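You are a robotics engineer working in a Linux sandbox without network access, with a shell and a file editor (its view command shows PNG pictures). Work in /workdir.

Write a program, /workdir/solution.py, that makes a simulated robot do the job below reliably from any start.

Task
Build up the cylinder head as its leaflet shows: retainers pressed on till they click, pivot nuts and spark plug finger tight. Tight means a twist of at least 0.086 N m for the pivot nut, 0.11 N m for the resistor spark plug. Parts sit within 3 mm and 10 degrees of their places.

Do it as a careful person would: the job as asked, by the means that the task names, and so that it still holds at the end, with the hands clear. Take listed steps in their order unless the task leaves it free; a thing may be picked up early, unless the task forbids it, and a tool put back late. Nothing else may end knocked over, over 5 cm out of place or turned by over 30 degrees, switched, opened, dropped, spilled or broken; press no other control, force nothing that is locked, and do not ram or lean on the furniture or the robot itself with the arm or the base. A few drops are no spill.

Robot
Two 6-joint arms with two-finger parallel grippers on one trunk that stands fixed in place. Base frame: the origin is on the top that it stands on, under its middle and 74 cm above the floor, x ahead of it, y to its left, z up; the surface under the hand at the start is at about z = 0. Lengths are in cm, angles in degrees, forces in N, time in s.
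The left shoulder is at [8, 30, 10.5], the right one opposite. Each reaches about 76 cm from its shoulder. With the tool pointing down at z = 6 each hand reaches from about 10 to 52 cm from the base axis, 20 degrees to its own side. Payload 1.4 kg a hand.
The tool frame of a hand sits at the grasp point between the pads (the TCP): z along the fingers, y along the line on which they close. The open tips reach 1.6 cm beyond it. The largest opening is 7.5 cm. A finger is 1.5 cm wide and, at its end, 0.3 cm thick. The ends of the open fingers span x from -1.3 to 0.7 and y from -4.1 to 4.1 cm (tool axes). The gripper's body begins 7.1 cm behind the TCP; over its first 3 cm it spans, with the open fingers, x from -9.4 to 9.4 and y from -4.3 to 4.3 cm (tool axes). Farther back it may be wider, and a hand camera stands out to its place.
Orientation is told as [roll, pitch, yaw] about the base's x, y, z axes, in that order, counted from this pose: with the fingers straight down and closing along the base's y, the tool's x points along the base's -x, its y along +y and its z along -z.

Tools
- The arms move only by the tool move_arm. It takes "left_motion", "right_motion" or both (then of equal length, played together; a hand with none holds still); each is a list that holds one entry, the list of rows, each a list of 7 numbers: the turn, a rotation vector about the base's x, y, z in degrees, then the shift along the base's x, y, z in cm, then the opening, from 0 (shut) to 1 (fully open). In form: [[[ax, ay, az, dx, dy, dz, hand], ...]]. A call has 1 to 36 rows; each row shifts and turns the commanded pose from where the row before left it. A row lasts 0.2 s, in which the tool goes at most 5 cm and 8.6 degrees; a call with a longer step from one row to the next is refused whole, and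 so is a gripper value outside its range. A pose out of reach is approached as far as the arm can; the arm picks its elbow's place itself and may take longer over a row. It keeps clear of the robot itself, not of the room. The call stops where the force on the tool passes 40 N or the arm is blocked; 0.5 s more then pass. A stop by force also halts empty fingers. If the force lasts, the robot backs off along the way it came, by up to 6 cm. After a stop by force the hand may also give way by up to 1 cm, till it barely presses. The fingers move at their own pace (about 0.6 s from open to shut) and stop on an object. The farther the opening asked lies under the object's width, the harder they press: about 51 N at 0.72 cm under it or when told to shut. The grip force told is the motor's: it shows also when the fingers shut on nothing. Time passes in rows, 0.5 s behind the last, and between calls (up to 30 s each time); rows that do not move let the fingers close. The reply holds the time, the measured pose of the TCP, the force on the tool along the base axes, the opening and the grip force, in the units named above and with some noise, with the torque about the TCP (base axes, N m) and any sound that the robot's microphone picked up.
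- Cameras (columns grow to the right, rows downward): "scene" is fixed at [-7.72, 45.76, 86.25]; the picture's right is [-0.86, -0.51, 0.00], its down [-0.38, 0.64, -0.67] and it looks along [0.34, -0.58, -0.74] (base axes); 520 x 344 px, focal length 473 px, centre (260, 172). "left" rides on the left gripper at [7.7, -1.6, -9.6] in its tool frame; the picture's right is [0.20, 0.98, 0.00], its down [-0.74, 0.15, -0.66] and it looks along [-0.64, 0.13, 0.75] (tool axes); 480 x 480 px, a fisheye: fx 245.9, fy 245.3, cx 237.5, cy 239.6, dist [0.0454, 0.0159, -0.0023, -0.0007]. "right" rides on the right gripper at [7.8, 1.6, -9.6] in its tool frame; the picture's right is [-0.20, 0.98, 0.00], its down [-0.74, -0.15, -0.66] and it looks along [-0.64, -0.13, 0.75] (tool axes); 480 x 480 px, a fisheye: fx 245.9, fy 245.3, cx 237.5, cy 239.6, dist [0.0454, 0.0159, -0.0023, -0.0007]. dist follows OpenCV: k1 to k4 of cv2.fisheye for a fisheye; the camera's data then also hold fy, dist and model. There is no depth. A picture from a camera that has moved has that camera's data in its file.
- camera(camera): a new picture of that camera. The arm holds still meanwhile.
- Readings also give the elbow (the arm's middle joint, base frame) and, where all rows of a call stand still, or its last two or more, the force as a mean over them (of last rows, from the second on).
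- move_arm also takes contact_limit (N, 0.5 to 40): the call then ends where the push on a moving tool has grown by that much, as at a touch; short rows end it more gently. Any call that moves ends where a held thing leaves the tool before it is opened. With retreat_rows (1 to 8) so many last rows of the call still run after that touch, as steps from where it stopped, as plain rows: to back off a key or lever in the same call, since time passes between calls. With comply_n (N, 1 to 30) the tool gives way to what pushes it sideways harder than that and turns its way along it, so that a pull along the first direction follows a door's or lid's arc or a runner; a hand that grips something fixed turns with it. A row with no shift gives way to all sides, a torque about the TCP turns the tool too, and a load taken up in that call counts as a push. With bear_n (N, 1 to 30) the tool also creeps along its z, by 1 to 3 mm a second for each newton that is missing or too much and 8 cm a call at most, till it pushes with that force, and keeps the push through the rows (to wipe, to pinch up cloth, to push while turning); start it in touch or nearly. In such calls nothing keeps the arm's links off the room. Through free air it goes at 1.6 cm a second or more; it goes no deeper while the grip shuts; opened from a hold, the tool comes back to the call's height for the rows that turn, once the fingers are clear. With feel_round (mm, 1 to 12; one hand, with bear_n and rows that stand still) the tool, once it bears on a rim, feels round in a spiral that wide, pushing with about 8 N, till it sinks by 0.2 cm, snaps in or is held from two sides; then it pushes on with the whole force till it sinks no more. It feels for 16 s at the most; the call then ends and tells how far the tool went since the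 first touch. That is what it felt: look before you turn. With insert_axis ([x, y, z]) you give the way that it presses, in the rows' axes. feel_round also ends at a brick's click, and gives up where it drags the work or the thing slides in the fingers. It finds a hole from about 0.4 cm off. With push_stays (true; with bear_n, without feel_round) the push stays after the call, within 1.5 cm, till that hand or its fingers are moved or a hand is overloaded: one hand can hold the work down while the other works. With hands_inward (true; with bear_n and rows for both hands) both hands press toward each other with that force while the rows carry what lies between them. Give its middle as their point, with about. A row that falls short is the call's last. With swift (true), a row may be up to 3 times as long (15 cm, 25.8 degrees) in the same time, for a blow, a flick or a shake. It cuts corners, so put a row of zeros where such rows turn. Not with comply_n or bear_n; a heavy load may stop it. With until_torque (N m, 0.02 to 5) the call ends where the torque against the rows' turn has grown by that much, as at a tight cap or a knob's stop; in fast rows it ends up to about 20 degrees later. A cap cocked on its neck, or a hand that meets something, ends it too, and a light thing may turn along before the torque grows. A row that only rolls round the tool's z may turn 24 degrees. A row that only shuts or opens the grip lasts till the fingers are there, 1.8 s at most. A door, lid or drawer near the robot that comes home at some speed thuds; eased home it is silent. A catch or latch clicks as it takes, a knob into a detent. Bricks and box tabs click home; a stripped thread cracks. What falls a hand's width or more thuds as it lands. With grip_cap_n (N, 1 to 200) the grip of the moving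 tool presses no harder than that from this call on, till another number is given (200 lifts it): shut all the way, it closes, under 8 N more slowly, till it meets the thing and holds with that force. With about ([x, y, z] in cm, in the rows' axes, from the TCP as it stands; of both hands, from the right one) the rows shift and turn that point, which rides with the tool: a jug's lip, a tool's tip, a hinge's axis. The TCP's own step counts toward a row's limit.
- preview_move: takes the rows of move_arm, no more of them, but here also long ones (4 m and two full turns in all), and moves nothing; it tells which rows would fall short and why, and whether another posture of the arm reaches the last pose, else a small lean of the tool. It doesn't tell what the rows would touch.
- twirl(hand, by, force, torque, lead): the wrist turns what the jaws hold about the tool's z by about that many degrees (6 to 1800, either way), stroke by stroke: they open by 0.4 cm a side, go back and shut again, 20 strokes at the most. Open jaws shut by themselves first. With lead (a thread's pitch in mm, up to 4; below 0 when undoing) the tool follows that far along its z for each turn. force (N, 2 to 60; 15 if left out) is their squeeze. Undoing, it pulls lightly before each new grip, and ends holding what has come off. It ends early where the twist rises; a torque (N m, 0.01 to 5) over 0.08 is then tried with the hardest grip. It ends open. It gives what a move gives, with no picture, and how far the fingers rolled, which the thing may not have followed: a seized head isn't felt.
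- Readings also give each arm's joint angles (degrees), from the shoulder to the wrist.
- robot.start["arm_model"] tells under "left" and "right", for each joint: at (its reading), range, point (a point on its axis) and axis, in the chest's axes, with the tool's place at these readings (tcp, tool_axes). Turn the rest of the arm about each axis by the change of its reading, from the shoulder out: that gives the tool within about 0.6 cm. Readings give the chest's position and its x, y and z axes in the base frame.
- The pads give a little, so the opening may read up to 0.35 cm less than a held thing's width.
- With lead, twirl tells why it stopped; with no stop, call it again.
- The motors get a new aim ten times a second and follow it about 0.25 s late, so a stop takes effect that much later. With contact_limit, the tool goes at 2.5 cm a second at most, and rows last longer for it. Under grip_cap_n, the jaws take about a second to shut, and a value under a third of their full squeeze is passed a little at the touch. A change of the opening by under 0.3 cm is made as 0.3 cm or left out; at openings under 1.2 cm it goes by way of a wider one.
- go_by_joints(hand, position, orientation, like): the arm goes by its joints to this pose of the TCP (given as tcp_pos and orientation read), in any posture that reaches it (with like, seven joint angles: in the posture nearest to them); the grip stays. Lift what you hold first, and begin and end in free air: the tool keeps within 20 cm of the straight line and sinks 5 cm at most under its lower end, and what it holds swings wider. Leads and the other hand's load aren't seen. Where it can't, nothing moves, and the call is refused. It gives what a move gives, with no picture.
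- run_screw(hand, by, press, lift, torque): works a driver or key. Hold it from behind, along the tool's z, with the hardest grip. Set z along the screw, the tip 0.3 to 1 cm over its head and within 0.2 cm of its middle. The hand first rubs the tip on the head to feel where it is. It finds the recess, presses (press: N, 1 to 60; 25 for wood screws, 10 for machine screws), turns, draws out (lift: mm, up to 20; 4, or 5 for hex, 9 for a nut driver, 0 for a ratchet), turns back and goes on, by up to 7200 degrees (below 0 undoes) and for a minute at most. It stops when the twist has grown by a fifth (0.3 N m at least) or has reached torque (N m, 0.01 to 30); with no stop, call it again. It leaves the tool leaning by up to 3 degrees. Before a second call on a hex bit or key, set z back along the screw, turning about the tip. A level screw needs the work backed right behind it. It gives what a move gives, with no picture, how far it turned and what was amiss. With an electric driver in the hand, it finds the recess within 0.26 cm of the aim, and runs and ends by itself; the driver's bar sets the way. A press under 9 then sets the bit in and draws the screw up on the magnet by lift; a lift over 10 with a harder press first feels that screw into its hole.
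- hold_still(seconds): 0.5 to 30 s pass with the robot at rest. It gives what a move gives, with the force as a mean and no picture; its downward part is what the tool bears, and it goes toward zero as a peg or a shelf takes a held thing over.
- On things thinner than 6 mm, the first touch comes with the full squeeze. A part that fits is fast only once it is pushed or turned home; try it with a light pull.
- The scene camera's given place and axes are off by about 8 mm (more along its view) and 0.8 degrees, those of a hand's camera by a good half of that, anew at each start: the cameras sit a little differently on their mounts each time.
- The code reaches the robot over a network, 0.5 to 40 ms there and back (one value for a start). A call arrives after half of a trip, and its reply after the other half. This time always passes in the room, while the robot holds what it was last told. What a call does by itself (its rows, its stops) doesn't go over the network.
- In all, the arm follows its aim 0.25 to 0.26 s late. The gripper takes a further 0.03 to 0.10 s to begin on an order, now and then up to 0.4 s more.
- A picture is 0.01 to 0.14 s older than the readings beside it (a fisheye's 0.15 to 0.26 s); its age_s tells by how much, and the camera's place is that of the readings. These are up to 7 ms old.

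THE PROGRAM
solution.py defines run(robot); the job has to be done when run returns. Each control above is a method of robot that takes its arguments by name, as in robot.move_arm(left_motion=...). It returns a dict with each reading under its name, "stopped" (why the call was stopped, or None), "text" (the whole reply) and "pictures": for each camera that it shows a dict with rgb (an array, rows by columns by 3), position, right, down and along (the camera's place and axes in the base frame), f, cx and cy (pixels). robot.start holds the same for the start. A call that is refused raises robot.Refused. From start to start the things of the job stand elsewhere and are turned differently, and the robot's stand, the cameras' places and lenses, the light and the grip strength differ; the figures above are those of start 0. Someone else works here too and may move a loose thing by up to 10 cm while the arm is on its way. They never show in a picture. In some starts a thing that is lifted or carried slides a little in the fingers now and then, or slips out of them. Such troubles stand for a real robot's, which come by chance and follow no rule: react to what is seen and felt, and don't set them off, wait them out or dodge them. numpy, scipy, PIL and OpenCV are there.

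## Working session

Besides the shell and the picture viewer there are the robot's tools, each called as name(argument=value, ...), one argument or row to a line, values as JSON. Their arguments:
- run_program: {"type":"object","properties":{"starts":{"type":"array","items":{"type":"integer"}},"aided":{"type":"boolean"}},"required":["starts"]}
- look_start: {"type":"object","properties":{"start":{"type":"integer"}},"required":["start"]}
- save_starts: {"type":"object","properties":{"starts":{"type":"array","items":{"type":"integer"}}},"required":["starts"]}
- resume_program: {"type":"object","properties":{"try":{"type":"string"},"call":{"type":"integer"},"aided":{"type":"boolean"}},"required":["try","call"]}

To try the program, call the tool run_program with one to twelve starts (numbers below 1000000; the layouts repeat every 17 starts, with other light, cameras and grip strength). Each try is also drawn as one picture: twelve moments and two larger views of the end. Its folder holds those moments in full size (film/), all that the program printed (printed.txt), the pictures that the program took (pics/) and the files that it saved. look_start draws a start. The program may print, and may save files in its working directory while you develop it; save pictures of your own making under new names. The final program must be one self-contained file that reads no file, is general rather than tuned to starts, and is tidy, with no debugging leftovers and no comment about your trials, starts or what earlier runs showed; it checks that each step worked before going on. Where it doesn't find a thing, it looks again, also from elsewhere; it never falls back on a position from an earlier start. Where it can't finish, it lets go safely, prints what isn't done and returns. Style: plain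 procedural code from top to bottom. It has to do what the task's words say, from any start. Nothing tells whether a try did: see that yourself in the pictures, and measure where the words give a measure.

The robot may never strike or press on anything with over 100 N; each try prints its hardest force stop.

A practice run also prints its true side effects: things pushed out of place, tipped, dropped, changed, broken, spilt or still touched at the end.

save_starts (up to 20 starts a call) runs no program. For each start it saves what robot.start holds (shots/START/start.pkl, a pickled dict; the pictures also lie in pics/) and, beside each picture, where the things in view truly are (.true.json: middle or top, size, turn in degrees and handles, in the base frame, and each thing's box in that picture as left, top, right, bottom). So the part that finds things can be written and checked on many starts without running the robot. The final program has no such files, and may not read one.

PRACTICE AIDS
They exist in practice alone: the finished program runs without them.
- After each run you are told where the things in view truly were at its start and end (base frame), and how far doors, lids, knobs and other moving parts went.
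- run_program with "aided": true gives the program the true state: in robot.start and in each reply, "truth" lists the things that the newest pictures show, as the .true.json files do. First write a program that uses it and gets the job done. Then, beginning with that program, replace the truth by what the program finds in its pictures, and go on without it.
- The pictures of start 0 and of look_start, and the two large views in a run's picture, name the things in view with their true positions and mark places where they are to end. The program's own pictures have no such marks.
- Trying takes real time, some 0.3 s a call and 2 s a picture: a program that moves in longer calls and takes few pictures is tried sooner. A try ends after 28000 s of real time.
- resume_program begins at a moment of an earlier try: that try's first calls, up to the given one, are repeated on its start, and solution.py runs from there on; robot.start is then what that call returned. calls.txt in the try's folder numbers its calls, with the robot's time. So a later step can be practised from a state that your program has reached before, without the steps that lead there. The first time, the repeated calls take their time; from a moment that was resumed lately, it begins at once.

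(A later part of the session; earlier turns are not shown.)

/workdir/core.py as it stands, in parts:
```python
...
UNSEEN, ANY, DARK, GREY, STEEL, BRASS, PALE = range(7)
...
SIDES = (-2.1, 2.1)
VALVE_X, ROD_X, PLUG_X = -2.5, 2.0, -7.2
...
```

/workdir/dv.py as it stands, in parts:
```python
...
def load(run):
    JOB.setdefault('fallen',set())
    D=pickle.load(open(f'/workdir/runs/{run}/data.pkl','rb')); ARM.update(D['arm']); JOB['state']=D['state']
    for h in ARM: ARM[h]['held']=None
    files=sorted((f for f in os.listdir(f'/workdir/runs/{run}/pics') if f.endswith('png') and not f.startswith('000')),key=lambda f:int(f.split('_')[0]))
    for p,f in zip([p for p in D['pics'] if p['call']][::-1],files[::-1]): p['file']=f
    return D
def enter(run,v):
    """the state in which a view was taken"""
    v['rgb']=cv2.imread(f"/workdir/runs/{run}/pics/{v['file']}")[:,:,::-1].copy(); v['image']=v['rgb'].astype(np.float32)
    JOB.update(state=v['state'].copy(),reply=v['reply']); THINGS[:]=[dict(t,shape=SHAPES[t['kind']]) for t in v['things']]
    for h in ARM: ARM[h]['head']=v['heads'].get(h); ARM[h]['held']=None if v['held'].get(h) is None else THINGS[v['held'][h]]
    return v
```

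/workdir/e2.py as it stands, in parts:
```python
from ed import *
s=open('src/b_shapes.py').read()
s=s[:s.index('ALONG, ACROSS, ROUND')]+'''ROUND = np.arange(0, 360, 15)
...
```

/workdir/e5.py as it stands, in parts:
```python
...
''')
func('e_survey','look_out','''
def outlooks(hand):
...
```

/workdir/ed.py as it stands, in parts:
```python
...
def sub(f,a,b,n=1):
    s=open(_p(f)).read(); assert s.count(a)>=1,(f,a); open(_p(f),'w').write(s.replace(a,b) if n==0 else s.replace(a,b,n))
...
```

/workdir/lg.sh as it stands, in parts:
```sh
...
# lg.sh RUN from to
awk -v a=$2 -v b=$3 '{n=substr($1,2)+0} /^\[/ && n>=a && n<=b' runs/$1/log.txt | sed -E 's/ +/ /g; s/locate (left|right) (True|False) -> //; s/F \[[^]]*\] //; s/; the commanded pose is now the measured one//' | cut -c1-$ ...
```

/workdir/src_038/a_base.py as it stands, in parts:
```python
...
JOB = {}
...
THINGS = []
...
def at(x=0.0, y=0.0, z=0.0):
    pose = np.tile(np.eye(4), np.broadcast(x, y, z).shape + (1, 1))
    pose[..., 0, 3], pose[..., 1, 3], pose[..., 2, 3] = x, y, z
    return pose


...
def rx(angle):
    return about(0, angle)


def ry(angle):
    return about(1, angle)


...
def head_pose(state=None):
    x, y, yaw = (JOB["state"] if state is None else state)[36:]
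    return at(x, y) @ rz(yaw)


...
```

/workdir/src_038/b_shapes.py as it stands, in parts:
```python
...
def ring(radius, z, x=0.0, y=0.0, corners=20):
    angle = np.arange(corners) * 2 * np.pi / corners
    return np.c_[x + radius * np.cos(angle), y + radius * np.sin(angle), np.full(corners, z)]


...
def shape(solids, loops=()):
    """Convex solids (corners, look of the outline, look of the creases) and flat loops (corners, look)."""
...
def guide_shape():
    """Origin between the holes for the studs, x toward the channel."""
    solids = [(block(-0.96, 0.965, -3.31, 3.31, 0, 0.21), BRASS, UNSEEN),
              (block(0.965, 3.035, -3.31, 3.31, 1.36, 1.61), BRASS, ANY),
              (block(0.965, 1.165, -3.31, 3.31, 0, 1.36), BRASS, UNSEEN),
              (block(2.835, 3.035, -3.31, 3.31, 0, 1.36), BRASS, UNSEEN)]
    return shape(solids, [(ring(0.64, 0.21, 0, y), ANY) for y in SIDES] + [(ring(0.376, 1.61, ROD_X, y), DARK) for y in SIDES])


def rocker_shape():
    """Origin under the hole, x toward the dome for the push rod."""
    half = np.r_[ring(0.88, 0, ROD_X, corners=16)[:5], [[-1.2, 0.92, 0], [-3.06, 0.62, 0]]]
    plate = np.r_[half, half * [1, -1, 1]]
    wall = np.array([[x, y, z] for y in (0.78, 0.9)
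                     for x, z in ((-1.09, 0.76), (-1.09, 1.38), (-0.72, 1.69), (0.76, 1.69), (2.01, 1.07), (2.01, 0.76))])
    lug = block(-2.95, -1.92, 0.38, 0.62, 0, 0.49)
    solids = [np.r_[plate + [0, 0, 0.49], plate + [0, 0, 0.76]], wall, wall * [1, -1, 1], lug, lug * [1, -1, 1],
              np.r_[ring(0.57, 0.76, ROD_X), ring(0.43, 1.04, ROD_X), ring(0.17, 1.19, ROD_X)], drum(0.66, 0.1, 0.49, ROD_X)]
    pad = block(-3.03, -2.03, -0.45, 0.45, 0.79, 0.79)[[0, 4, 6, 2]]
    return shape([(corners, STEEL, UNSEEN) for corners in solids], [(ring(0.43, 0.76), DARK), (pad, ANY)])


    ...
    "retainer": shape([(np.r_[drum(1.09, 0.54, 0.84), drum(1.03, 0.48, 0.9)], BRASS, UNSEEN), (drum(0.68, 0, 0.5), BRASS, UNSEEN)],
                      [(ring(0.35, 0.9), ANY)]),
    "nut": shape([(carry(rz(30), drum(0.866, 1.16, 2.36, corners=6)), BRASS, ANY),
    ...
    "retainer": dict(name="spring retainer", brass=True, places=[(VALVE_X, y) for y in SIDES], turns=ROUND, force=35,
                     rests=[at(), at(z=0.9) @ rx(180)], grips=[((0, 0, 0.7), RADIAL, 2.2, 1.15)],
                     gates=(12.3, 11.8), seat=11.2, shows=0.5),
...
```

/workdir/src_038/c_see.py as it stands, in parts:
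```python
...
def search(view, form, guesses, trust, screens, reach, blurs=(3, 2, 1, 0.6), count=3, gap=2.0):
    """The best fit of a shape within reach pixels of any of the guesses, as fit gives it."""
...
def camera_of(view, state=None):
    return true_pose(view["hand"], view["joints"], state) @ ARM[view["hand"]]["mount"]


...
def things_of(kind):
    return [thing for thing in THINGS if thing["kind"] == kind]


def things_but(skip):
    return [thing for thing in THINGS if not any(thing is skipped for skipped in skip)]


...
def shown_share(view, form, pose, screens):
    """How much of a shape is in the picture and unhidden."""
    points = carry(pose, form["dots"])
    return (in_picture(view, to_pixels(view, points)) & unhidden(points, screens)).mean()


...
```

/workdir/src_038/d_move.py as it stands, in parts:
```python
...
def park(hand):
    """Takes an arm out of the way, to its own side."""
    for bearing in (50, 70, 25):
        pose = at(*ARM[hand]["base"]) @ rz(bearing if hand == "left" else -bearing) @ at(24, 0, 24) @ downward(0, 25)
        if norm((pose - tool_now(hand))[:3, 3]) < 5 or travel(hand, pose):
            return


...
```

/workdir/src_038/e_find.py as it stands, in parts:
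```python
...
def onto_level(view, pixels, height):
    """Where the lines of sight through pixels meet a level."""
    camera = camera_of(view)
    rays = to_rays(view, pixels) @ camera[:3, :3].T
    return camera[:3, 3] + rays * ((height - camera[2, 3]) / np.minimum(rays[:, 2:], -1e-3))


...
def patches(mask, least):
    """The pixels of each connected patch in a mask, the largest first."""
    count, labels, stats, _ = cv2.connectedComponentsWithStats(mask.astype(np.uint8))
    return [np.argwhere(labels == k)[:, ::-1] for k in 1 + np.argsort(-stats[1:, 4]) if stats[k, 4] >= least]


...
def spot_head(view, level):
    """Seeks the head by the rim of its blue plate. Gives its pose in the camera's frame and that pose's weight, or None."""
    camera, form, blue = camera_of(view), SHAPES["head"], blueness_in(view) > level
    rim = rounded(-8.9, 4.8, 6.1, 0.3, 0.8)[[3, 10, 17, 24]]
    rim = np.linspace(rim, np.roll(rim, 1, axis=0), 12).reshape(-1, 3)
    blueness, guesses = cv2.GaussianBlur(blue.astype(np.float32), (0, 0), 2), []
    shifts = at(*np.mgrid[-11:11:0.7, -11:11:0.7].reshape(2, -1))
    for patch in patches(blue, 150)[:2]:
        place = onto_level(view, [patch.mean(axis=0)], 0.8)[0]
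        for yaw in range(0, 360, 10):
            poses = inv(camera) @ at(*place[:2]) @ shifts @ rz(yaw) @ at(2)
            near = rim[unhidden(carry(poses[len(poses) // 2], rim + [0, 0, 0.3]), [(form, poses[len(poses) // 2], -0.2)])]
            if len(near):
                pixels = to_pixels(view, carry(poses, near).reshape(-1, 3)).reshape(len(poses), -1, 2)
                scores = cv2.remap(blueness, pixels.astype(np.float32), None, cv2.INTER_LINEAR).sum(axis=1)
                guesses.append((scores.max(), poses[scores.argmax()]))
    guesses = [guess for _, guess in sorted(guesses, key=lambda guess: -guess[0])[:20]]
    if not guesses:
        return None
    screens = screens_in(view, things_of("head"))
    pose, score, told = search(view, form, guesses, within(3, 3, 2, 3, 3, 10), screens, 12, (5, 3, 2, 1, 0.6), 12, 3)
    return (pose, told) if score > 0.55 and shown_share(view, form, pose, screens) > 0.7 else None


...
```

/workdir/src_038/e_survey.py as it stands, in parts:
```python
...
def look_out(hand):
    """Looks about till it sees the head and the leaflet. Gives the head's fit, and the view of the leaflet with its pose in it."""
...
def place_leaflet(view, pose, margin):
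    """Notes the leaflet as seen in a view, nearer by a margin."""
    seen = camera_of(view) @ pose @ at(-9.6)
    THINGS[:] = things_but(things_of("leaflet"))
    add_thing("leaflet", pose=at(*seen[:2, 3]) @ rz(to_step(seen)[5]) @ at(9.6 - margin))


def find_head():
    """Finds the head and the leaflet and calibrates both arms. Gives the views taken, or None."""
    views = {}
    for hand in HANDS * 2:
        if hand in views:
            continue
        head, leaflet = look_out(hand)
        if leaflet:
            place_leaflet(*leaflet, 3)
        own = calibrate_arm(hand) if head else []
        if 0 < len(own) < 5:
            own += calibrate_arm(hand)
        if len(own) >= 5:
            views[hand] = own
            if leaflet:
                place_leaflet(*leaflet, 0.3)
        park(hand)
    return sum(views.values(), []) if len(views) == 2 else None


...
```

```bash
cd /workdir && grep -n "===" runs/038_start61/log.txt; awk '/=== step 4/{f=1} f' runs/038_start61/log.txt | sed -E 's/ +/ /g; s/locate (left|right) (True|False) -> //; s/F \[[^]]*\] //; s/; the commanded pose is now the measured one//' | cut -c1-160 | head -70
```

```text
14:=== step 0 guide (0, 0) call 60 t 151.2 cpu 29
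33:=== step 1 spring (-2.5, -2.1) call 111 t 223.1 cpu 38
77:=== step 2 spring (-2.5, 2.1) call 244 t 573.6 cpu 87
100:=== step 3 retainer (-2.5, -2.1) call 297 t 697.3 cpu 104
122:=== step 4 retainer (-2.5, 2.1) call 367 t 810.1 cpu 114
=== step 4 retainer (-2.5, 2.1) call 367 t 810.1 cpu 114
[367] choose_move retainer (-2.50,2.10) -> (5.22,left,{},None) at [32.36 15.87 0.45] lean 25 skew 0.0 w 2.2 (2s)
[369] see_on_table left retainer 25 -> True 0.74 [32.45 15.99 0.45] 
[371] see_on_table left retainer 8 -> True 0.74 [32.44 16.02 0.45] 
[375] feel_table left retainer -> True 1.77 
[376] see_on_table left retainer 5 -> True 0.69 [32.38 15.95 0.54] 
[381] ! move_arm pick/rise ['stopped in row 5 (left hand): the held thing left the tool']
[381] pick left retainer {} -> True w 0.0 T[33.3, 15.6, 0.5] y-114.0 t0 z[0.0, 0.9] 
[382] empty_hand left -> None 
[385] survey (retainer) [32.72 16.29 5.31] -> None 
 nut [21.91 14.24 0.75] 1.53 T[22.6, 14.1, 0.8] y-83.0 t90 z[0.0, 1.5]
 rocker [47.13 12.73 0.84] 1.65 T[47.6, 12.8, 0.9] y-177.0 t0 z[0.0, 1.7]
 plug [25.3 -0.76 0.97] 1.55 T[26.0, -0.9, 0.9] y-131.0 t96 z[-0.9, 2.7]
 rocker [ 16.32 -22.44 0.85] 1.48 T[17.1, -22.0, 0.9] y-8.0 t0 z[0.0, 1.7]
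 nut [ 25.92 -23.38 0.75] 1.63 T[26.5, -23.5, 0.8] y-4.0 t90 z[0.0, 1.5]
 retainer [32.57 15.85 0.45] 1.66 T[33.3, 15.6, 0.5] y-114.0 t0 z[0.0, 0.9] 
[385] choose_move retainer (-2.50,2.10) -> (inf,None,None,None) 
[385] choose_clearing retainer -> (left,{}) 
[387] see_on_table left retainer 25 -> True 0.68 [32.72 15.31 0.45] 
[389] see_on_table left retainer 8 -> True 0.63 [32.71 15.36 0.45] 
[393] feel_table left retainer -> True 1.92 
[394] see_on_table left retainer 5 -> True 0.65 [32.72 15.32 0.48] 
[401] pick left retainer {} -> True w 1.96 T[33.2, 15.5, 3.8] y-114.0 t0 z[3.4, 4.3] 
[402] ! move_arm make_room/empty_hand/set_down/travel ['stopped in row 16 (left hand): the held thing left the tool']
[402] travel left [33.5 30.87 5.29] -> False NO WAY 
[402] set_down left [33.78 30.39 1.25] -> False 
[403] empty_hand left -> None 
[403] make_room retainer -> True 
[408] survey (retainer) [32.54 23.39 7.13] -> None 
 rocker [47.13 12.73 0.84] 1.65 T[47.6, 12.8, 0.9] y-177.0 t0 z[0.0, 1.7]
 plug [25.3 -0.76 0.97] 1.55 T[26.0, -0.9, 0.9] y-131.0 t96 z[-0.9, 2.7]
 rocker [ 16.32 -22.44 0.85] 1.48 T[17.1, -22.0, 0.9] y-8.0 t0 z[0.0, 1.7]
 nut [ 25.92 -23.38 0.75] 1.63 T[26.5, -23.5, 0.8] y-4.0 t90 z[0.0, 1.5]
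 nut [21.81 14.34 0.75] 1.57 T[22.6, 14.1, 0.8] y-83.0 t90 z[0.0, 1.5]
 retainer [29.14 17.92 0.45] 1.77 T[29.8, 17.6, 0.5] y-98.0 t180 z[0.0, 0.9] (2s)
[408] choose_move retainer (-2.50,2.10) -> (4.82,left,{},None) at [29.14 17.92 0.45] lean 15 skew 0.0 w 2.2 
[410] see_on_table left retainer 25 -> True 0.73 [28.83 17.88 0.45] 
[412] see_on_table left retainer 8 -> True 0.64 [28.79 17.9 0.45] 
[414] feel_table left retainer -> True 2.19 
[415] see_on_table left retainer 5 -> True 0.65 [28.76 17.91 0.55] 
[420] pick left retainer {} -> True w 1.92 T[29.7, 17.5, 3.9] y-84.0 t180 z[3.4, 4.3] 
[424] watch right retainer left (-3,0,1.33,2.65) -> True 
[432] set_down left [33.82 30.33 1.68] -> True 
[432] empty_hand left -> None 
[432] insert left [-2.5 2.1 11.2] -> False (2s)
[432] empty_hand left -> None 
[434] survey (retainer) [33.78 29.94 1.44] -> None 
 rocker [47.13 12.73 0.84] 1.65 T[47.6, 12.8, 0.9] y-177.0 t0 z[0.0, 1.7]
 plug [25.3 -0.76 0.97] 1.55 T[26.0, -0.9, 0.9] y-131.0 t96 z[-0.9, 2.7]
 rocker [ 16.32 -22.44 0.85] 1.48 T[17.1, -22.0, 0.9] y-8.0 t0 z[0.0, 1.7]
 nut [ 25.92 -23.38 0.75] 1.63 T[26.5, -23.5, 0.8] y-4.0 t90 z[0.0, 1.5]
 nut [21.81 14.34 0.75] 1.57 T[22.6, 14.1, 0.8] y-83.0 t90 z[0.0, 1.5]
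 retainer [34.72 28.88 0.45] 1.64 T[34.4, 29.6, 1.5] y41.0 t120 z[0.1, 3.0] 
[434] choose_move retainer (-2.50,2.10) -> (inf,None,None,None) 
[434] choose_clearing retainer -> (left,{}) 
[436] see_on_table left retainer 25 -> True 0.76 [35.03 28.69 0.45] 
[438] see_on_table left retainer 8 -> True 0.71 [34.94 28.77 0.45] 
[442] feel_table left retainer -> True 1.70 
[443] see_on_table left retainer 5 -> True 0.61 [34.79 28.93 0.59] 
[449] pick left retainer {} -> True w 2.04 T[35.5, 28.3, 3.8] y65.0 t180 z[3.3, 4.2] 
[454] set_down left [33.78 30.39 1.4 ] -> True 
[454] empty_hand left -> None 
[454] make_room retainer -> True 
[491] survey (retainer) [33.76 29.89 1.36] -> None 
 rocker [47.13 12.73 0.84] 1.65 T[47.6, 12.8, 0.9] y-177.0 t0 z[0.0, 1.7]
 nut [ 25.92 -23.38 0.75] 1.63 T[26.5, -23.5, 0.8] y-4.0 t90 z[0.0, 1.5]
 nut [21.98 14.31 0.75] 1.61 T[22.6, 14.1, 0.8] y-83.0 t90 z[0.0, 1.5]
 rocker [ 16.5 -22.09 0.85] 1.55 T[17.1, -22.0, 0.9] y-8.0 t0 z[0.0, 1.7]
 plug [25.33 -0.84 0.97] 1.54 T[26.0, -0.9, 0.9] y-131.0 t96 z[-0.9, 2.7]
 retainer [33.48 30.12 0.45] 1.51 T[34.3, 29.3, 1.0] y-149.0 t90 z[-0.4, 2.5] (11s)
```

```bash
cd /workdir && awk '/=== step 4/{f=1} f' runs/038_start61/log.txt | grep -v "^ *\(rocker\|nut\|plug\)\|see_on_table.*True\|feel_table.*True\|empty_hand\|make_room" | sed -E 's/ +/ /g; s/locate (left|right) (True|False) -> //; s/F \[[^]]*\] //; s/; the commanded pose is now the measured one//' | cut -c1-150 | awk '{n=substr($1,2)+0} n>=491 || !/^\[/' | tail -n +6 | head -90
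```

```text
 retainer [33.48 30.12 0.45] 1.51 T[34.3, 29.3, 1.0] y-149.0 t90 z[-0.4, 2.5] (11s)
[491] choose_move retainer (-2.50,2.10) -> (inf,None,None,None) 
[491] choose_clearing retainer -> (left,{}) 
[496] pick left retainer {} -> False w 3.36 T[34.3, 29.3, 1.0] y-149.0 t90 z[-0.4, 2.5] 
[496] choose_move retainer (-2.50,2.10) -> (inf,None,None,None) 
[496] choose_clearing retainer -> (left,{}) 
[499] pick left retainer {} -> False w 3.36 T[34.3, 29.3, 1.0] y-149.0 t90 z[-0.4, 2.5] 
[499] choose_move retainer (-2.50,2.10) -> (inf,None,None,None) 
[499] choose_clearing retainer -> (left,{}) 
[501] see_on_table left retainer 25 -> False 0.34 [35.08 27.87 0.45] T[34.3, 29.3, 1.0] y-149.0 t90 z[-0.4, 2.5] 
[502] pick left retainer {} -> False w 3.36 T[34.3, 29.3, 1.0] y-149.0 t90 z[-0.4, 2.5] 
[514] survey (retainer) [35.08 27.87 0.45] -> None 
 retainer [34.09 28.89 0.45] 1.35 T[34.3, 29.3, 1.0] y-149.0 t90 z[-0.4, 2.5] (3s)
[514] choose_move retainer (-2.50,2.10) -> (inf,None,None,None) 
[514] choose_clearing retainer -> (left,{}) 
[529] pick left retainer {} -> False w 3.4 T[33.6, 30.7, 0.5] y-177.0 t0 z[0.0, 0.9] 
[529] choose_move retainer (-2.50,2.10) -> (inf,None,None,None) 
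[529] choose_clearing retainer -> (left,{}) 
[532] pick left retainer {} -> False w 3.4 T[33.6, 30.7, 0.5] y-177.0 t0 z[0.0, 0.9] 
[532] choose_move retainer (-2.50,2.10) -> (inf,None,None,None) 
[532] choose_clearing retainer -> (left,{}) 
[545] pick left retainer {} -> True w 1.92 T[33.3, 30.7, 3.8] y-174.0 t0 z[3.4, 4.3] 
[550] set_down left [33.78 30.39 1.16] -> True 
[592] survey (retainer) [33.74 30.07 1.12] -> None 
 retainer [34.03 29.44 0.45] 1.70 T[34.4, 29.4, 1.0] y-150.0 t90 z[-0.4, 2.5] (13s)
[592] choose_move retainer (-2.50,2.10) -> (inf,None,None,None) 
[592] choose_clearing retainer -> (left,{}) 
[597] pick left retainer {} -> False w 3.4 T[34.4, 29.4, 1.0] y-150.0 t90 z[-0.4, 2.5] 
[597] choose_move retainer (-2.50,2.10) -> (inf,None,None,None) 
[597] choose_clearing retainer -> (left,{}) 
[599] see_on_table left retainer 25 -> False 0.27 [36.27 30.08 0.45] T[34.4, 29.4, 1.0] y-150.0 t90 z[-0.4, 2.5] 
[600] pick left retainer {} -> False w 3.4 T[34.4, 29.4, 1.0] y-150.0 t90 z[-0.4, 2.5] 
[671] travel left [-8.57 17.15 14.61] 7.50 -> False NO WAY (3s)
[671] travel left [-6.76 19.98 11.79] 7.50 -> False NO WAY (2s)
[702] travel left [-7.38 14.61 11.42] 7.50 -> False NO WAY (3s)
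[724] survey (retainer) [36.27 30.08 0.45] -> None 
[775] survey (retainer) [36.46 6.15 0. ] -> None 
 retainer [33.18 30.13 0.45] 1.32 T[34.4, 29.4, 1.0] y-150.0 t90 z[-0.4, 2.5]
[775] choose_move retainer (-2.50,2.10) -> (inf,None,None,None) 
[775] choose_clearing retainer -> (left,{}) 
[778] pick left retainer {} -> False w 3.36 T[34.4, 29.4, 1.0] y-150.0 t90 z[-0.4, 2.5] 
[778] choose_move retainer (-2.50,2.10) -> (inf,None,None,None) 
[778] choose_clearing retainer -> (left,{}) 
[794] pick left retainer {} -> False w 3.4 T[34.0, 29.5, 1.0] y-110.0 t90 z[-0.4, 2.5] 
[794] choose_move retainer (-2.50,2.10) -> (inf,None,None,None) 
[794] choose_clearing retainer -> (left,{}) 
[797] see_on_table left retainer 25 -> False 0.35 [33.77 31.78 0.45] T[34.0, 29.5, 1.0] y-110.0 t90 z[-0.4, 2.5] 
[798] pick left retainer {} -> False w 3.4 T[34.0, 29.5, 1.0] y-110.0 t90 z[-0.4, 2.5] 
[806] survey (retainer) [33.77 31.78 0.45] -> None 
 retainer [33.58 30.34 0.45] 1.38 T[34.0, 29.5, 1.0] y-110.0 t90 z[-0.4, 2.5] (3s)
[806] choose_move retainer (-2.50,2.10) -> (inf,None,None,None) 
[806] choose_clearing retainer -> (left,{}) 
[808] see_on_table left retainer 25 -> False 0.41 [33.58 30.34 0.45] T[34.0, 29.5, 1.0] y-110.0 t90 z[-0.4, 2.5] 
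[809] pick left retainer {} -> False w 3.36 T[34.0, 29.5, 1.0] y-110.0 t90 z[-0.4, 2.5] 
[822] survey (retainer) [33.58 30.34 0.45] -> None 
 retainer [33.32 29.79 0.45] 1.59 T[34.0, 29.5, 1.0] y-110.0 t90 z[-0.4, 2.5] (4s)
[822] choose_move retainer (-2.50,2.10) -> (4.84,left,{},None) at [33.32 29.79 0.45] lean 10 skew 0.0 w 2.2 
[836] pick left retainer {} -> True w 1.96 T[33.7, 29.4, 4.5] y-110.0 t90 z[3.1, 5.9] 
[840] watch right retainer left (-3,0,1.33,2.65) -> True 
[844] [-2.99 1.97 14.06] tilt [ 9.71 -2.38] s 0.69 0.01 ih [ 0.14 -0.04 -0.12 10.47] w 1.96 T[34.0, 7.9, 15.0] y-126.0 t90 z[13.5, 16.4] 
[851] [-2.57 2.2 12.67] tilt [ 0.26 -0.32] s 0.74 0.02 ih [ 0.29 -0.05 -0.16 10.46] w 1.96 T[34.4, 8.2, 13.6] y-129.0 t99 z[12.1, 15.0] 
[857] [-2.6 2.12 12.91] tilt [ 0.61 -0.04] s 0.73 0.01 ih [ 0.33 -0.09 -0.2 11.13] w 1.96 T[34.4, 8.1, 13.8] y-129.0 t100 z[12.3, 15.2] 
[863] [-2.4 2.11 12.68] tilt [ 2.15 -0.6 ] s 0.72 -0.05 ih [ 0.21 -0.05 -0.09 13.33] w 1.96 T[34.5, 8.1, 13.6] y-129.0 t101 z[12.2, 15.1] 
[868] [-2.59 2.09 12.96] tilt [-2.46 0.72] s 0.74 0.01 ih [ 0.34 -0.09 -0.16 10.75] w 1.96 T[34.4, 8.1, 13.9] y-130.0 t103 z[12.4, 15.3] 
[875] [-2.39 2.07 12.83] tilt [ 0.41 -0.08] s 0.72 -0.01 ih [ 0.25 -0.06 -0.05 11.19] w 1.96 T[34.5, 8.1, 13.8] y-130.0 t100 z[12.4, 15.3] 
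[878] [-2.45 2.09 12.72] tilt [1.67 0.18] s 0.73 0.04 ih [ 0.25 -0.04 -0.2 13.5 ] w 1.96 T[34.5, 8.1, 13.6] y-130.0 t102 z[12.1, 15.0] 
[884] [-2.25 1.25 11.96] tilt [-2.31 2.66] s 0.71 -0.02 ih [ 0.18 -0.02 -0.21 9.97] w 1.96 T[34.6, 7.2, 12.8] y-133.0 t106 z[11.3, 14.3] 
[884] pass_gates left [-2.5 2.1 11.2] True -> False 
[885] ! move_arm insert ['stopped in row 5 (left hand): the held thing left the tool']
[887] [-2.14 1.34 13.99] tilt [-1.6 2.58] s 0.73 -0.11 ih [ 0.11 0.03 -0.28 11.17] w 1.36 T[34.5, 3.9, 11.6] y-39.0 t0 z[11.1, 12.0] 
[891] [-2.05 2.01 11.93] tilt [11.17 -3.18] s 0.75 -0.20 ih [-0.14 -0.03 0.69 22.82] w 0.0 T[34.0, 5.9, 9.0] y125.0 t0 z[8.5, 9.4] 
[893] [-2.05 2.03 11.95] tilt [10.98 -3.31] s 0.75 -0.05 ih [-0.14 -0. 0.67 22.66] w 0.0 T[34.0, 5.9, 9.0] y125.0 t0 z[8.5, 9.4] 
[895] [-2.05 2.01 11.92] tilt [11.12 -3.14] s 0.74 -0.06 ih [-0.14 -0.02 0.7 22.75] w 0.0 T[34.0, 5.9, 9.0] y125.0 t0 z[8.5, 9.4] 
[897] [-2.07 2.02 11.95] tilt [10.99 -3.27] s 0.74 -0.07 ih [-0.14 -0.02 0.67 22.64] w 0.0 T[34.0, 5.9, 9.0] y125.0 t0 z[8.5, 9.4] 
[899] [-2.06 2. 11.93] tilt [10.15 -2.83] s 0.74 -0.16 ih [-0.13 -0.03 0.68 21.69] w 0.0 T[34.0, 5.9, 9.0] y125.0 t0 z[8.5, 9.4] 
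[903] see_seated left retainer True -> 0.45 T[34.0, 5.9, 9.0] y125.0 t0 z[8.5, 9.4] 
[907] watch left retainer left (0) -> True 
[908] see_seated left retainer False -> 0.46 T[34.0, 5.9, 9.0] y125.0 t0 z[8.5, 9.4] 
[910] watch left retainer left (0) -> True 
[911] see_seated left retainer False -> 0.49 T[34.0, 5.9, 9.0] y125.0 t0 z[8.5, 9.4] 
[913] watch left retainer left (0) -> True 
[914] see_seated left retainer False -> 0.47 T[34.0, 5.9, 9.0] y125.0 t0 z[8.5, 9.4] 
[914] seated left retainer True False -> False 
[914] insert left [-2.5 2.1 11.2] -> False (10s)
[1031] survey (retainer) [34. 8.14 11.65] -> None 
[1100] travel right [ -8.83 -22.31 9.95] 7.50 -> False NO WAY (2s)
[1102] travel right [ -7.59 -18.19 11.29] 7.50 -> False NO WAY (3s)
[1136] travel right [ -5.68 -20.93 9.67] 7.50 -> False NO WAY (4s)
[1139] travel right [ 48.44 -14.56 10.85] 7.50 -> False NO WAY (2s)
[1150] survey (retainer) [36.49 6.03 0. ] -> None 
```

```bash
cd /workdir && rm -f v/a.png; python show.py 038_start64 0:31 4; ls runs/038_start64/pics | head -30 | tr '\n' ' '
```

```text
000_left.json 000_left.png 000_right.json 000_right.png 000_scene.json 000_scene.png 010_left.json 010_left.png 014_right.json 014_right.png 018_left.json 018_left.png 021_left.json 021_left.png 023_left.json 023_left.png 026_left.json 026_left.png 028_left.json 028_left.png 033_right.json 033_right.png 035_right.json 035_right.png 038_right.json 038_right.png 041_right.json 041_right.png Traceback (most recent call last):
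  File "/workdir/show.py", line 7, in <module>
    enter(run,v); im=v['rgb'][:,:,::-1]; k=4 if R else 2; im=cv2.resize(im,None,fx=k,fy=k,interpolation=cv2.INTER_CUBIC); c=np.array([240,300.])
    ~~~~~^^^^^^^
  File "/workdir/dv.py", line 156, in enter
    v['rgb']=cv2.imread(f"/workdir/runs/{run}/pics/{v['file']}")[:,:,::-1].copy(); v['image']=v['rgb'].astype(np.float32)
                                                    ~^^^^^^^^
KeyError: 'file'
```

View /workdir/v/a.png

```text
The path /workdir/v/a.png does not exist. Please provide a valid path.
```

```bash
cd /workdir && rm -f v/a.png; python show.py 038_start64 1:31 4; python - <<'E'
from dv import *
D=load('038_start64')
for v in D['pics']: print(v['call'],v['hand'],v['tag'],[(k,round(s,2)) for k,p,s in v['fits']],v['state'][36:].round(1))
E
```

```text
0 left  [('hand', np.float64(0.82))] [0. 0. 0.]
0 right  [('hand', np.float64(0.83))] [0. 0. 0.]
8 left find_head/look_out [('head', np.float64(0.55)), ('head', np.float64(0.55)), ('leaflet', np.float64(0.84))] [0. 0. 0.]
11 right find_head/look_out [('head', np.float64(0.78)), ('leaflet', np.float64(0.86))] [125.4  -9.6 -50.9]
14 left find_head/look_out [('head', np.float64(0.78)), ('head', np.float64(0.77)), ('head', np.float64(0.48)), ('leaflet', np.float64(0.78))] [ 76.9 -69.3 -58.4]
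16 left find_head/look_out [('head', 0.0), ('head', np.float64(0.34)), ('leaflet', np.float64(0.76))] [ 76.9 -69.3 -58.4]
18 left find_head/look_out [('head', np.float64(0.67)), ('head', np.float64(0.71)), ('head', 0.0), ('leaflet', np.float64(0.67))] [ 76.9 -69.3 -58.4]
20 left find_head/look_out [('head', 0.0), ('head', 0.0)] [ 76.9 -69.3 -58.4]
22 left find_head/look_out [('head', np.float64(0.61))] [ 76.9 -69.3 -58.4]
25 right find_head/look_out [('head', np.float64(0.63)), ('head', np.float64(0.7)), ('leaflet', 0.0)] [ 68.3 -59.7 -47.1]
27 right find_head/look_out [('head', np.float64(0.61)), ('head', np.float64(0.57))] [ 68.3 -59.7 -47.1]
29 right find_head/look_out [('head', 0.0), ('head', 0.0)] [ 68.3 -59.7 -47.1]
31 right find_head/look_out [('head', np.float64(0.69)), ('leaflet', np.float64(0.26))] [ 68.3 -59.7 -47.1]
```

View /workdir/v/a.png

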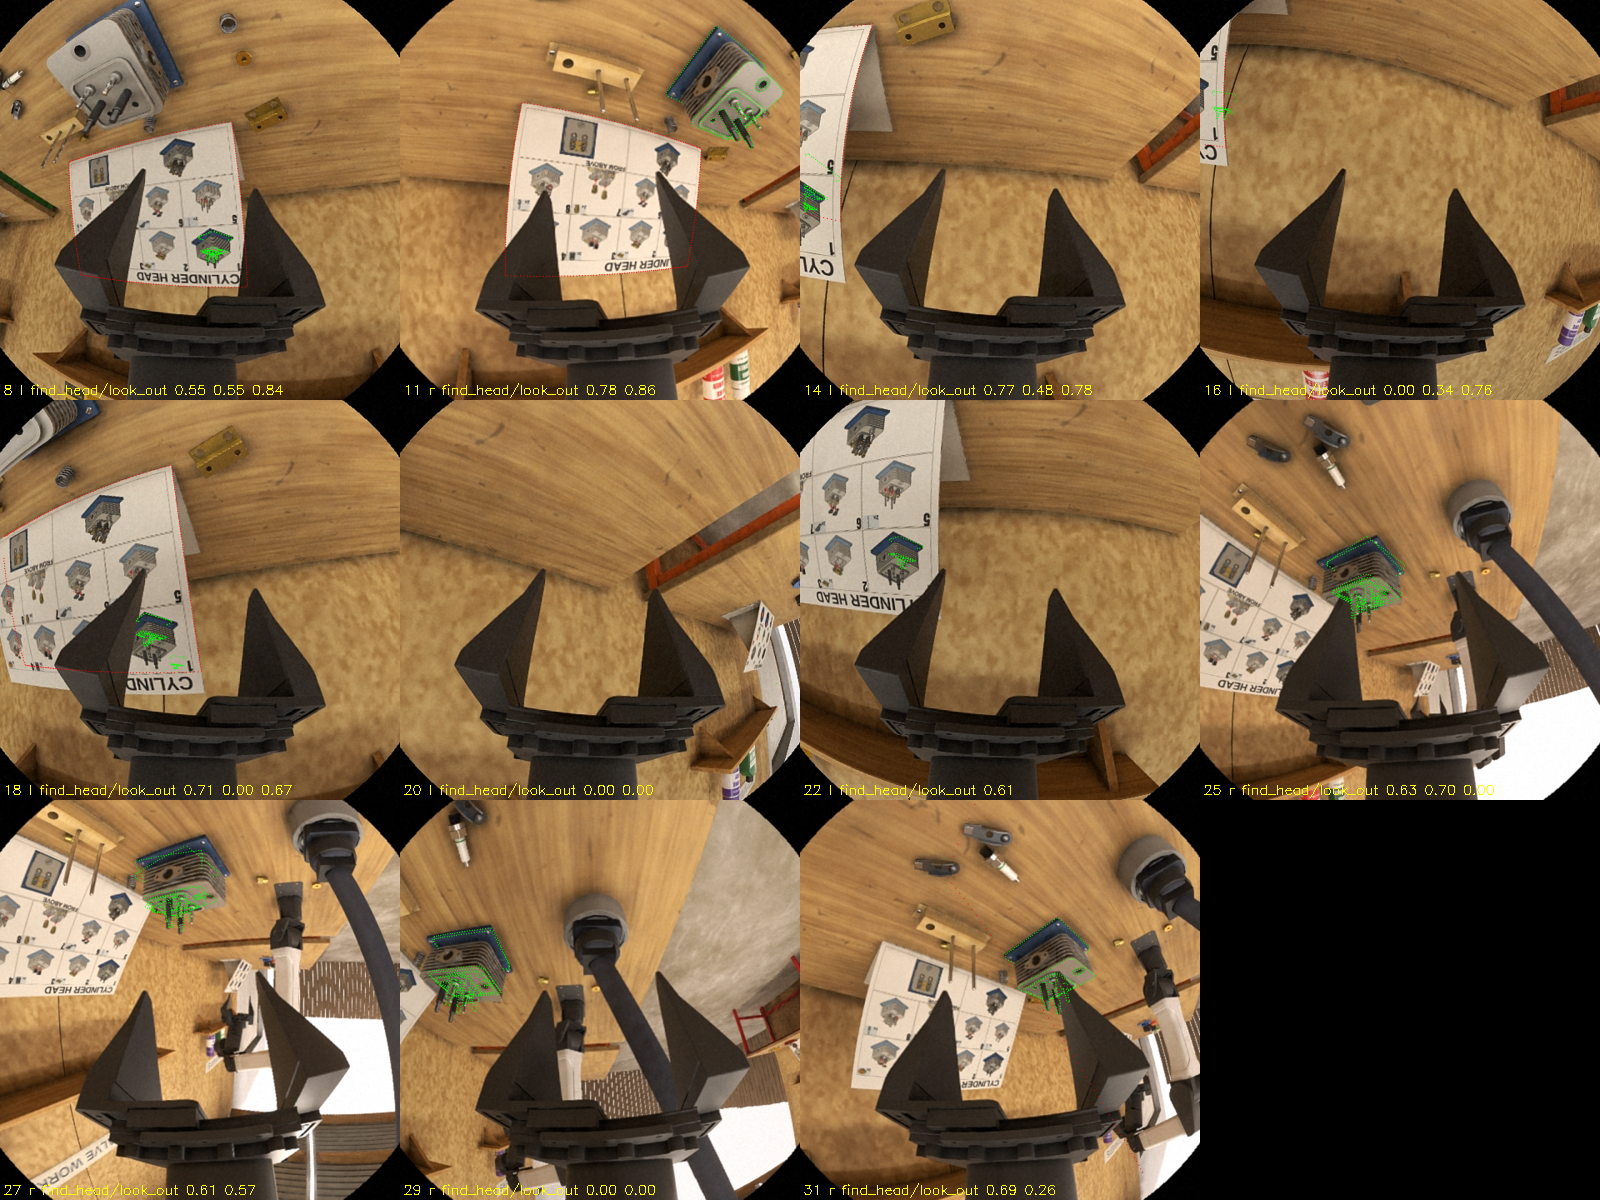

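```bash
cd /workdir && rm -f v/a.png; grep "see_on_table left retainer" runs/038_start61/log.txt | awk '{print $1}' | tr -d '[]' | tr '\n' ' '; BARE=1 python show.py 038_start61 369,371,376,387,389,394,410,412,415,436,438,443,493,495,498,501,594,596,777,824 5 32
```

```text
300 302 307 369 371 376 387 389 394 410 412 415 436 438 443 493 495 498 501 516 518 522 531 534 536 540 594 596 599 777 780 782 787 797 808 824 826 831 
```

View /workdir/v/a.png

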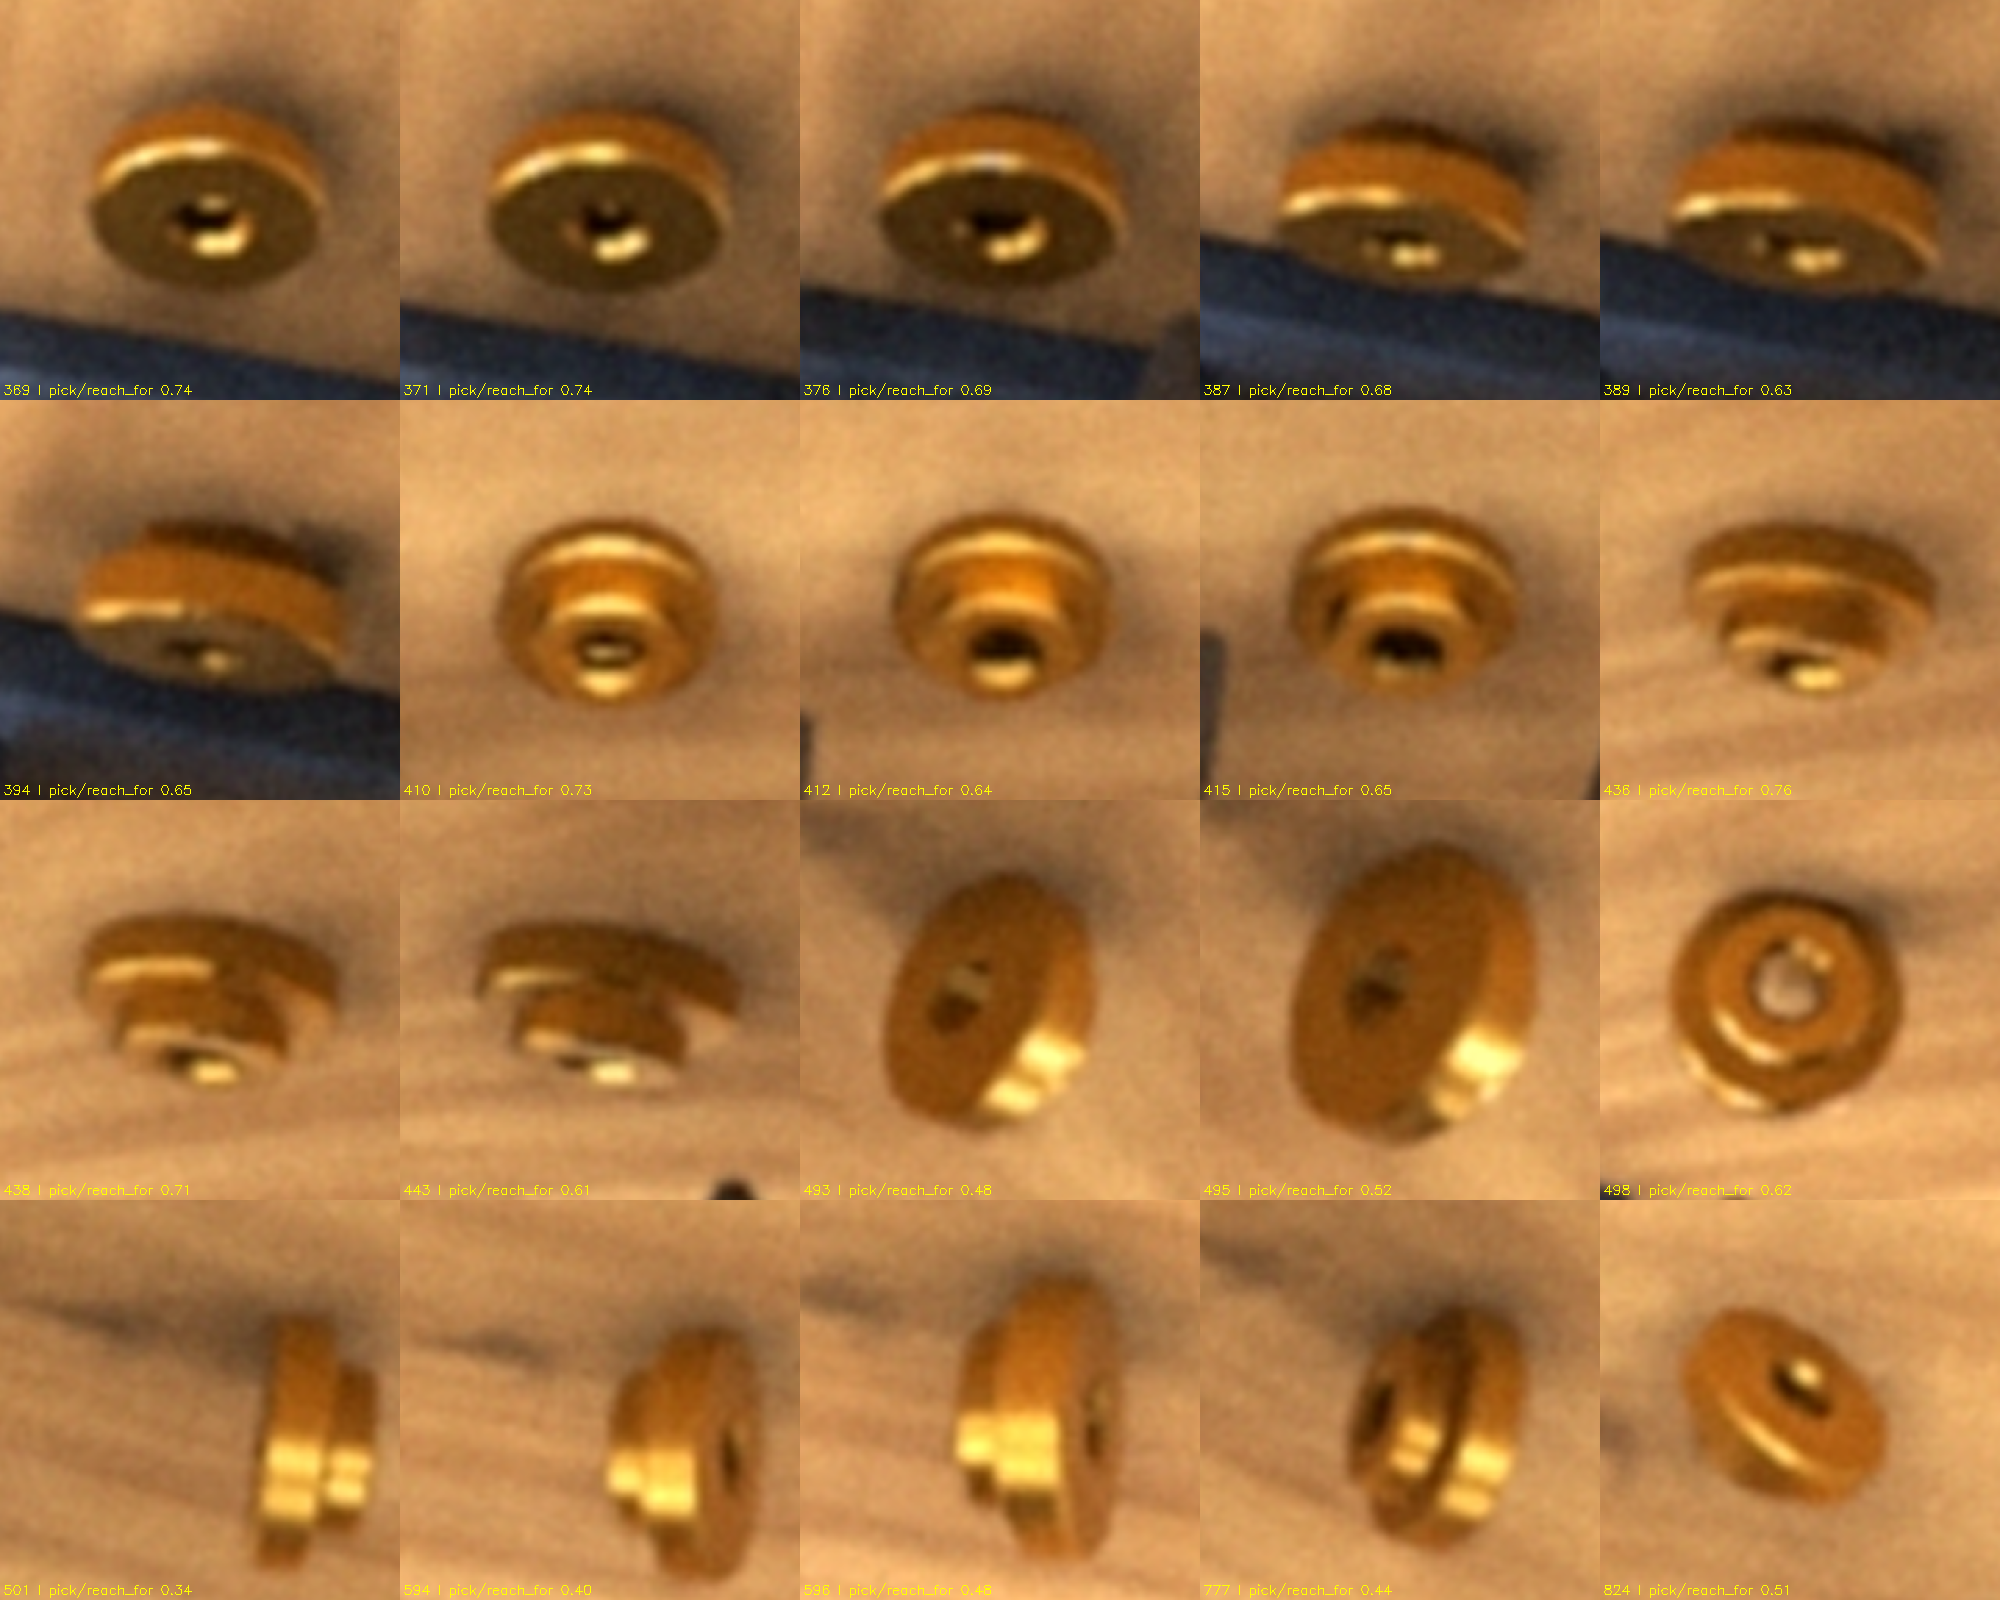

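```bash
cd /workdir && cat > t_slips.py <<'E'
import glob,re,sys
for f in sorted(glob.glob('runs/03[0-9]_*/log.txt')):
    L=open(f).read().split('\n'); step=None; out=[]
    for i,l in enumerate(L):
        if l.startswith('==='): step=l.split()[3]
        if 'left the tool' in l:
            where=re.search(r'move_arm (\S+)',l); nxt=None
            for m in L[i+2:i+60]:
                if m.startswith('      '+str(step)) or ('see_on_table' in m and 'False' in m):
                    t=re.findall(r' t(\d+) z\[(\S+),',m)
                    if t and float(t[0][1])<3 and (int(t[0][0]) not in (0,1) or nxt is None): nxt=t[0][0]
                if 'choose_move' in m and nxt: break
            out.append(f"{step}:{where[1].split('/')[-2][:6] if where and '/' in where[1] else where and where[1]}:{nxt}")
    done='NOT' if any(l.startswith('Not done') for l in L) else 'ok'
    if out: print(f[5:-8],done,*out)
E
python t_slips.py | cut -c1-220; ls runs/03[0-9]_*/log.txt | wc -l
```

```text
030_start27 NOT plug:align:None
030_start38 NOT spring:pick:0
032_start13 ok retainer:insert:None
032_start27 ok nut:tighte:None nut:tighte:None nut:tighte:None nut:tighte:None nut:tighte:None nut:tighte:None nut:tighte:None nut:tighte:None nut:tighte:None nut:tighte:None nut:tighte:None nut:tighte:None
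032_start38 ok rocker:pick:0 nut:insert:90
034_start30 ok rocker:pick:0
034_start39 ok rod:pick:None
034_start41 ok plug:insert:96
034_start42 ok nut:insert:90
037_start47 ok rocker:pick:0
037_start49 ok guide:insert:0 rocker:insert:0 rocker:insert:0
037_start50 ok spring:pick:0 nut:tighte:None
037_start51 ok spring:insert:90
037_start53 ok guide:set_do:0
037_start54 NOT rocker:insert:0
038_start61 NOT retainer:pick:0 retainer:set_do:180 retainer:insert:None
038_start68 ok plug:insert:92
038_start71 ok nut:tighte:90
62
```

```bash
cd /workdir && cat > e8.py <<'E'
from ed import *
sub('b_shapes','''                      [(ring(0.35, 0.9), ANY)]),''','''                      [(ring(0.35, 0.9), ANY), (ring(0.35, 0)[::-1], ANY)]),''')
sub('b_shapes','''rests=[at(), at(z=0.9) @ rx(180)], grips''','''rests=[at(), at(z=0.9) @ rx(180), at(z=1.09) @ ry(90)], grips''')
sub('b_shapes','''[(ring(0.43, 0.76), DARK), (pad, ANY)])''','''[(ring(0.43, 0.76), DARK), (ring(0.43, 0.49)[::-1], DARK), (pad, ANY)])''')
sub('b_shapes','''    return shape(solids, [(ring(0.64, 0.21, 0, y), ANY) for y in SIDES] + [(ring(0.376, 1.61, ROD_X, y), DARK) for y in SIDES])''',
'''    return shape(solids, [loop for y in SIDES for loop in ((ring(0.64, 0.21, 0, y), ANY), (ring(0.376, 1.61, ROD_X, y), DARK),
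                                                            (ring(0.64, 0, 0, y)[::-1], ANY), (ring(0.376, 1.36, ROD_X, y)[::-1], ANY))])''')
sub('e_find','''    for patch in patches(blue, 150)[:2]:
        place = onto_level(view, [patch.mean(axis=0)], 0.8)[0]
        for yaw''','''    places = [onto_level(view, [patch.mean(axis=0)], 0.8)[0] for patch in patches(blue, 150)]
    for place in [place for place in places if norm(place) < 62][:2]:
        for yaw''')
sub('e_find','''    return (pose, told) if score > 0.55 and shown_share(view, form, pose, screens) > 0.7 else None''',
'''    elsewhere = things_of("head") and norm((camera @ pose - head_pose())[:2, 3]) > 12
    return (pose, told) if score > 0.55 and shown_share(view, form, pose, screens) > 0.7 and not elsewhere else None''')
sub('e_survey','''        head, leaflet = look_out(hand)
''','''        before = dict(state=JOB["state"].copy(), known=JOB["known"])
        head, leaflet = look_out(hand)
''')
sub('e_survey','''            if leaflet:
                place_leaflet(*leaflet, 0.3)
        park(hand)
''','''            if leaflet:
                place_leaflet(*leaflet, 0.3)
        park(hand)
        if hand not in views:
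            JOB.update(before)
            THINGS[:] = things_but([] if views else things_of("head"))
''')
E
python e8.py; ./build.sh; sed -n '/^def calibrate/,$p' src/a_base.py; cat > t_spot2.py <<'E'
from dv import *
import glob
for run in sorted(glob.glob('runs/'+sys.argv[1])):
    run=run.split('/')[1]; D=load(run); out=[]; first=set()
    for v in D['pics']:
        if 'look_out' in v['tag'] and 'file' in v and v['hand'] not in first:
            enter(run,v)
            if run.endswith('64'): JOB['state']*=0; THINGS[:]=[t for t in THINGS if t['kind'] in('mast','shoulder')]
            h=spot_head(v,.85) or spot_head(v,.65) or spot_head(v,.5)
            out.append(f"{v['call']}{v['hand'][0]} "+(str((camera_of(v)@h[0])[:3,3].round()) if h else '-'))
            if h: first.add(v['hand'])
    print(run,*out)
E
export OMP_NUM_THREADS=1; (python t_spot2.py '037_*' > p1.txt 2>&1 &); python t_spot2.py '038_*' > p2.txt 2>&1; sleep 8; cat p1.txt p2.txt | cut -c1-200
```

```text
def calibrate(misfit, weight):
    """Takes one more measurement into the estimate of both arms' errors and the head's place."""
    before, state = JOB["state"], JOB["state"].copy()
    for _ in range(3):
        now = misfit(state)
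        slope = np.array([misfit(state + 1e-3 * e) - now for e in np.eye(len(state))]).T * 1e3
        known = JOB["known"] + slope.T @ weight @ slope
        state = state - np.linalg.solve(known, slope.T @ weight @ now + JOB["known"] @ (state - before))
    JOB.update(state=state, known=known)
037_start47 8l [28.  3.  2.] 29r [28.  7.  1.]
037_start48 8l [37. -3. -1.] 25r [37. -3.  1.]
037_start49 8l [36. 16. -1.] 25r [38. 18.  1.]
037_start50 8l [37.  2. -1.] 25r [37.  4.  3.]
037_start51 8l [32. -2. -2.] 25r [32. -5. -1.]
037_start52 8l [37. 15.  0.] 25r [36. 17. -0.]
037_start53 8l [37.  5.  1.] 25r [39.  8.  2.]
037_start54 8l [27. -8. -1.] 25r - 27r - 29r - 31r - 33r - 35r - 37r [ 27. -11.  -0.]
037_start55 8l [37. -5.  0.] 26r [37. -2.  1.]
037_start56 8l [36. -3. -1.] 26r [37. -3.  0.]
037_start57 8l [38.  5.  1.] 25r [38.  7.  0.]
037_start58 8l [38. 15.  1.] 26r [37. 15. -1.]
038_start59 8l [36. -4. -1.] 25r [38. -3.  1.]
038_start60 8l [38. -4.  0.] 25r [38. -2.  2.]
038_start61 8l [37.  5.  1.] 25r [37.  7.  0.]
038_start62 8l [33. -1.  1.] 25r [32.  2.  0.]
038_start63 8l [ 38. -14.  -1.] 28r [ 36. -14.  -1.]
038_start64 8l [28.  4.  2.] 11r [28.  7.  1.]
038_start65 8l [37. -3. -1.] 25r [37. -3.  1.]
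038_start66 8l [36. 17. -1.] 25r [38. 18.  2.]
038_start67 8l [37.  2. -1.] 25r [37.  4.  3.]
038_start68 8l [32. -2. -2.] 25r [32. -5. -1.]
038_start71 8l [27. -8. -1.] 25r - 27r - 29r - 31r - 33r - 35r - 37r [ 27. -11.  -0.]
038_start88 8l [26. -8. -1.] 25r - 27r - 29r - 31r - 33r - 35r - 37r [ 27. -11.  -0.]
```

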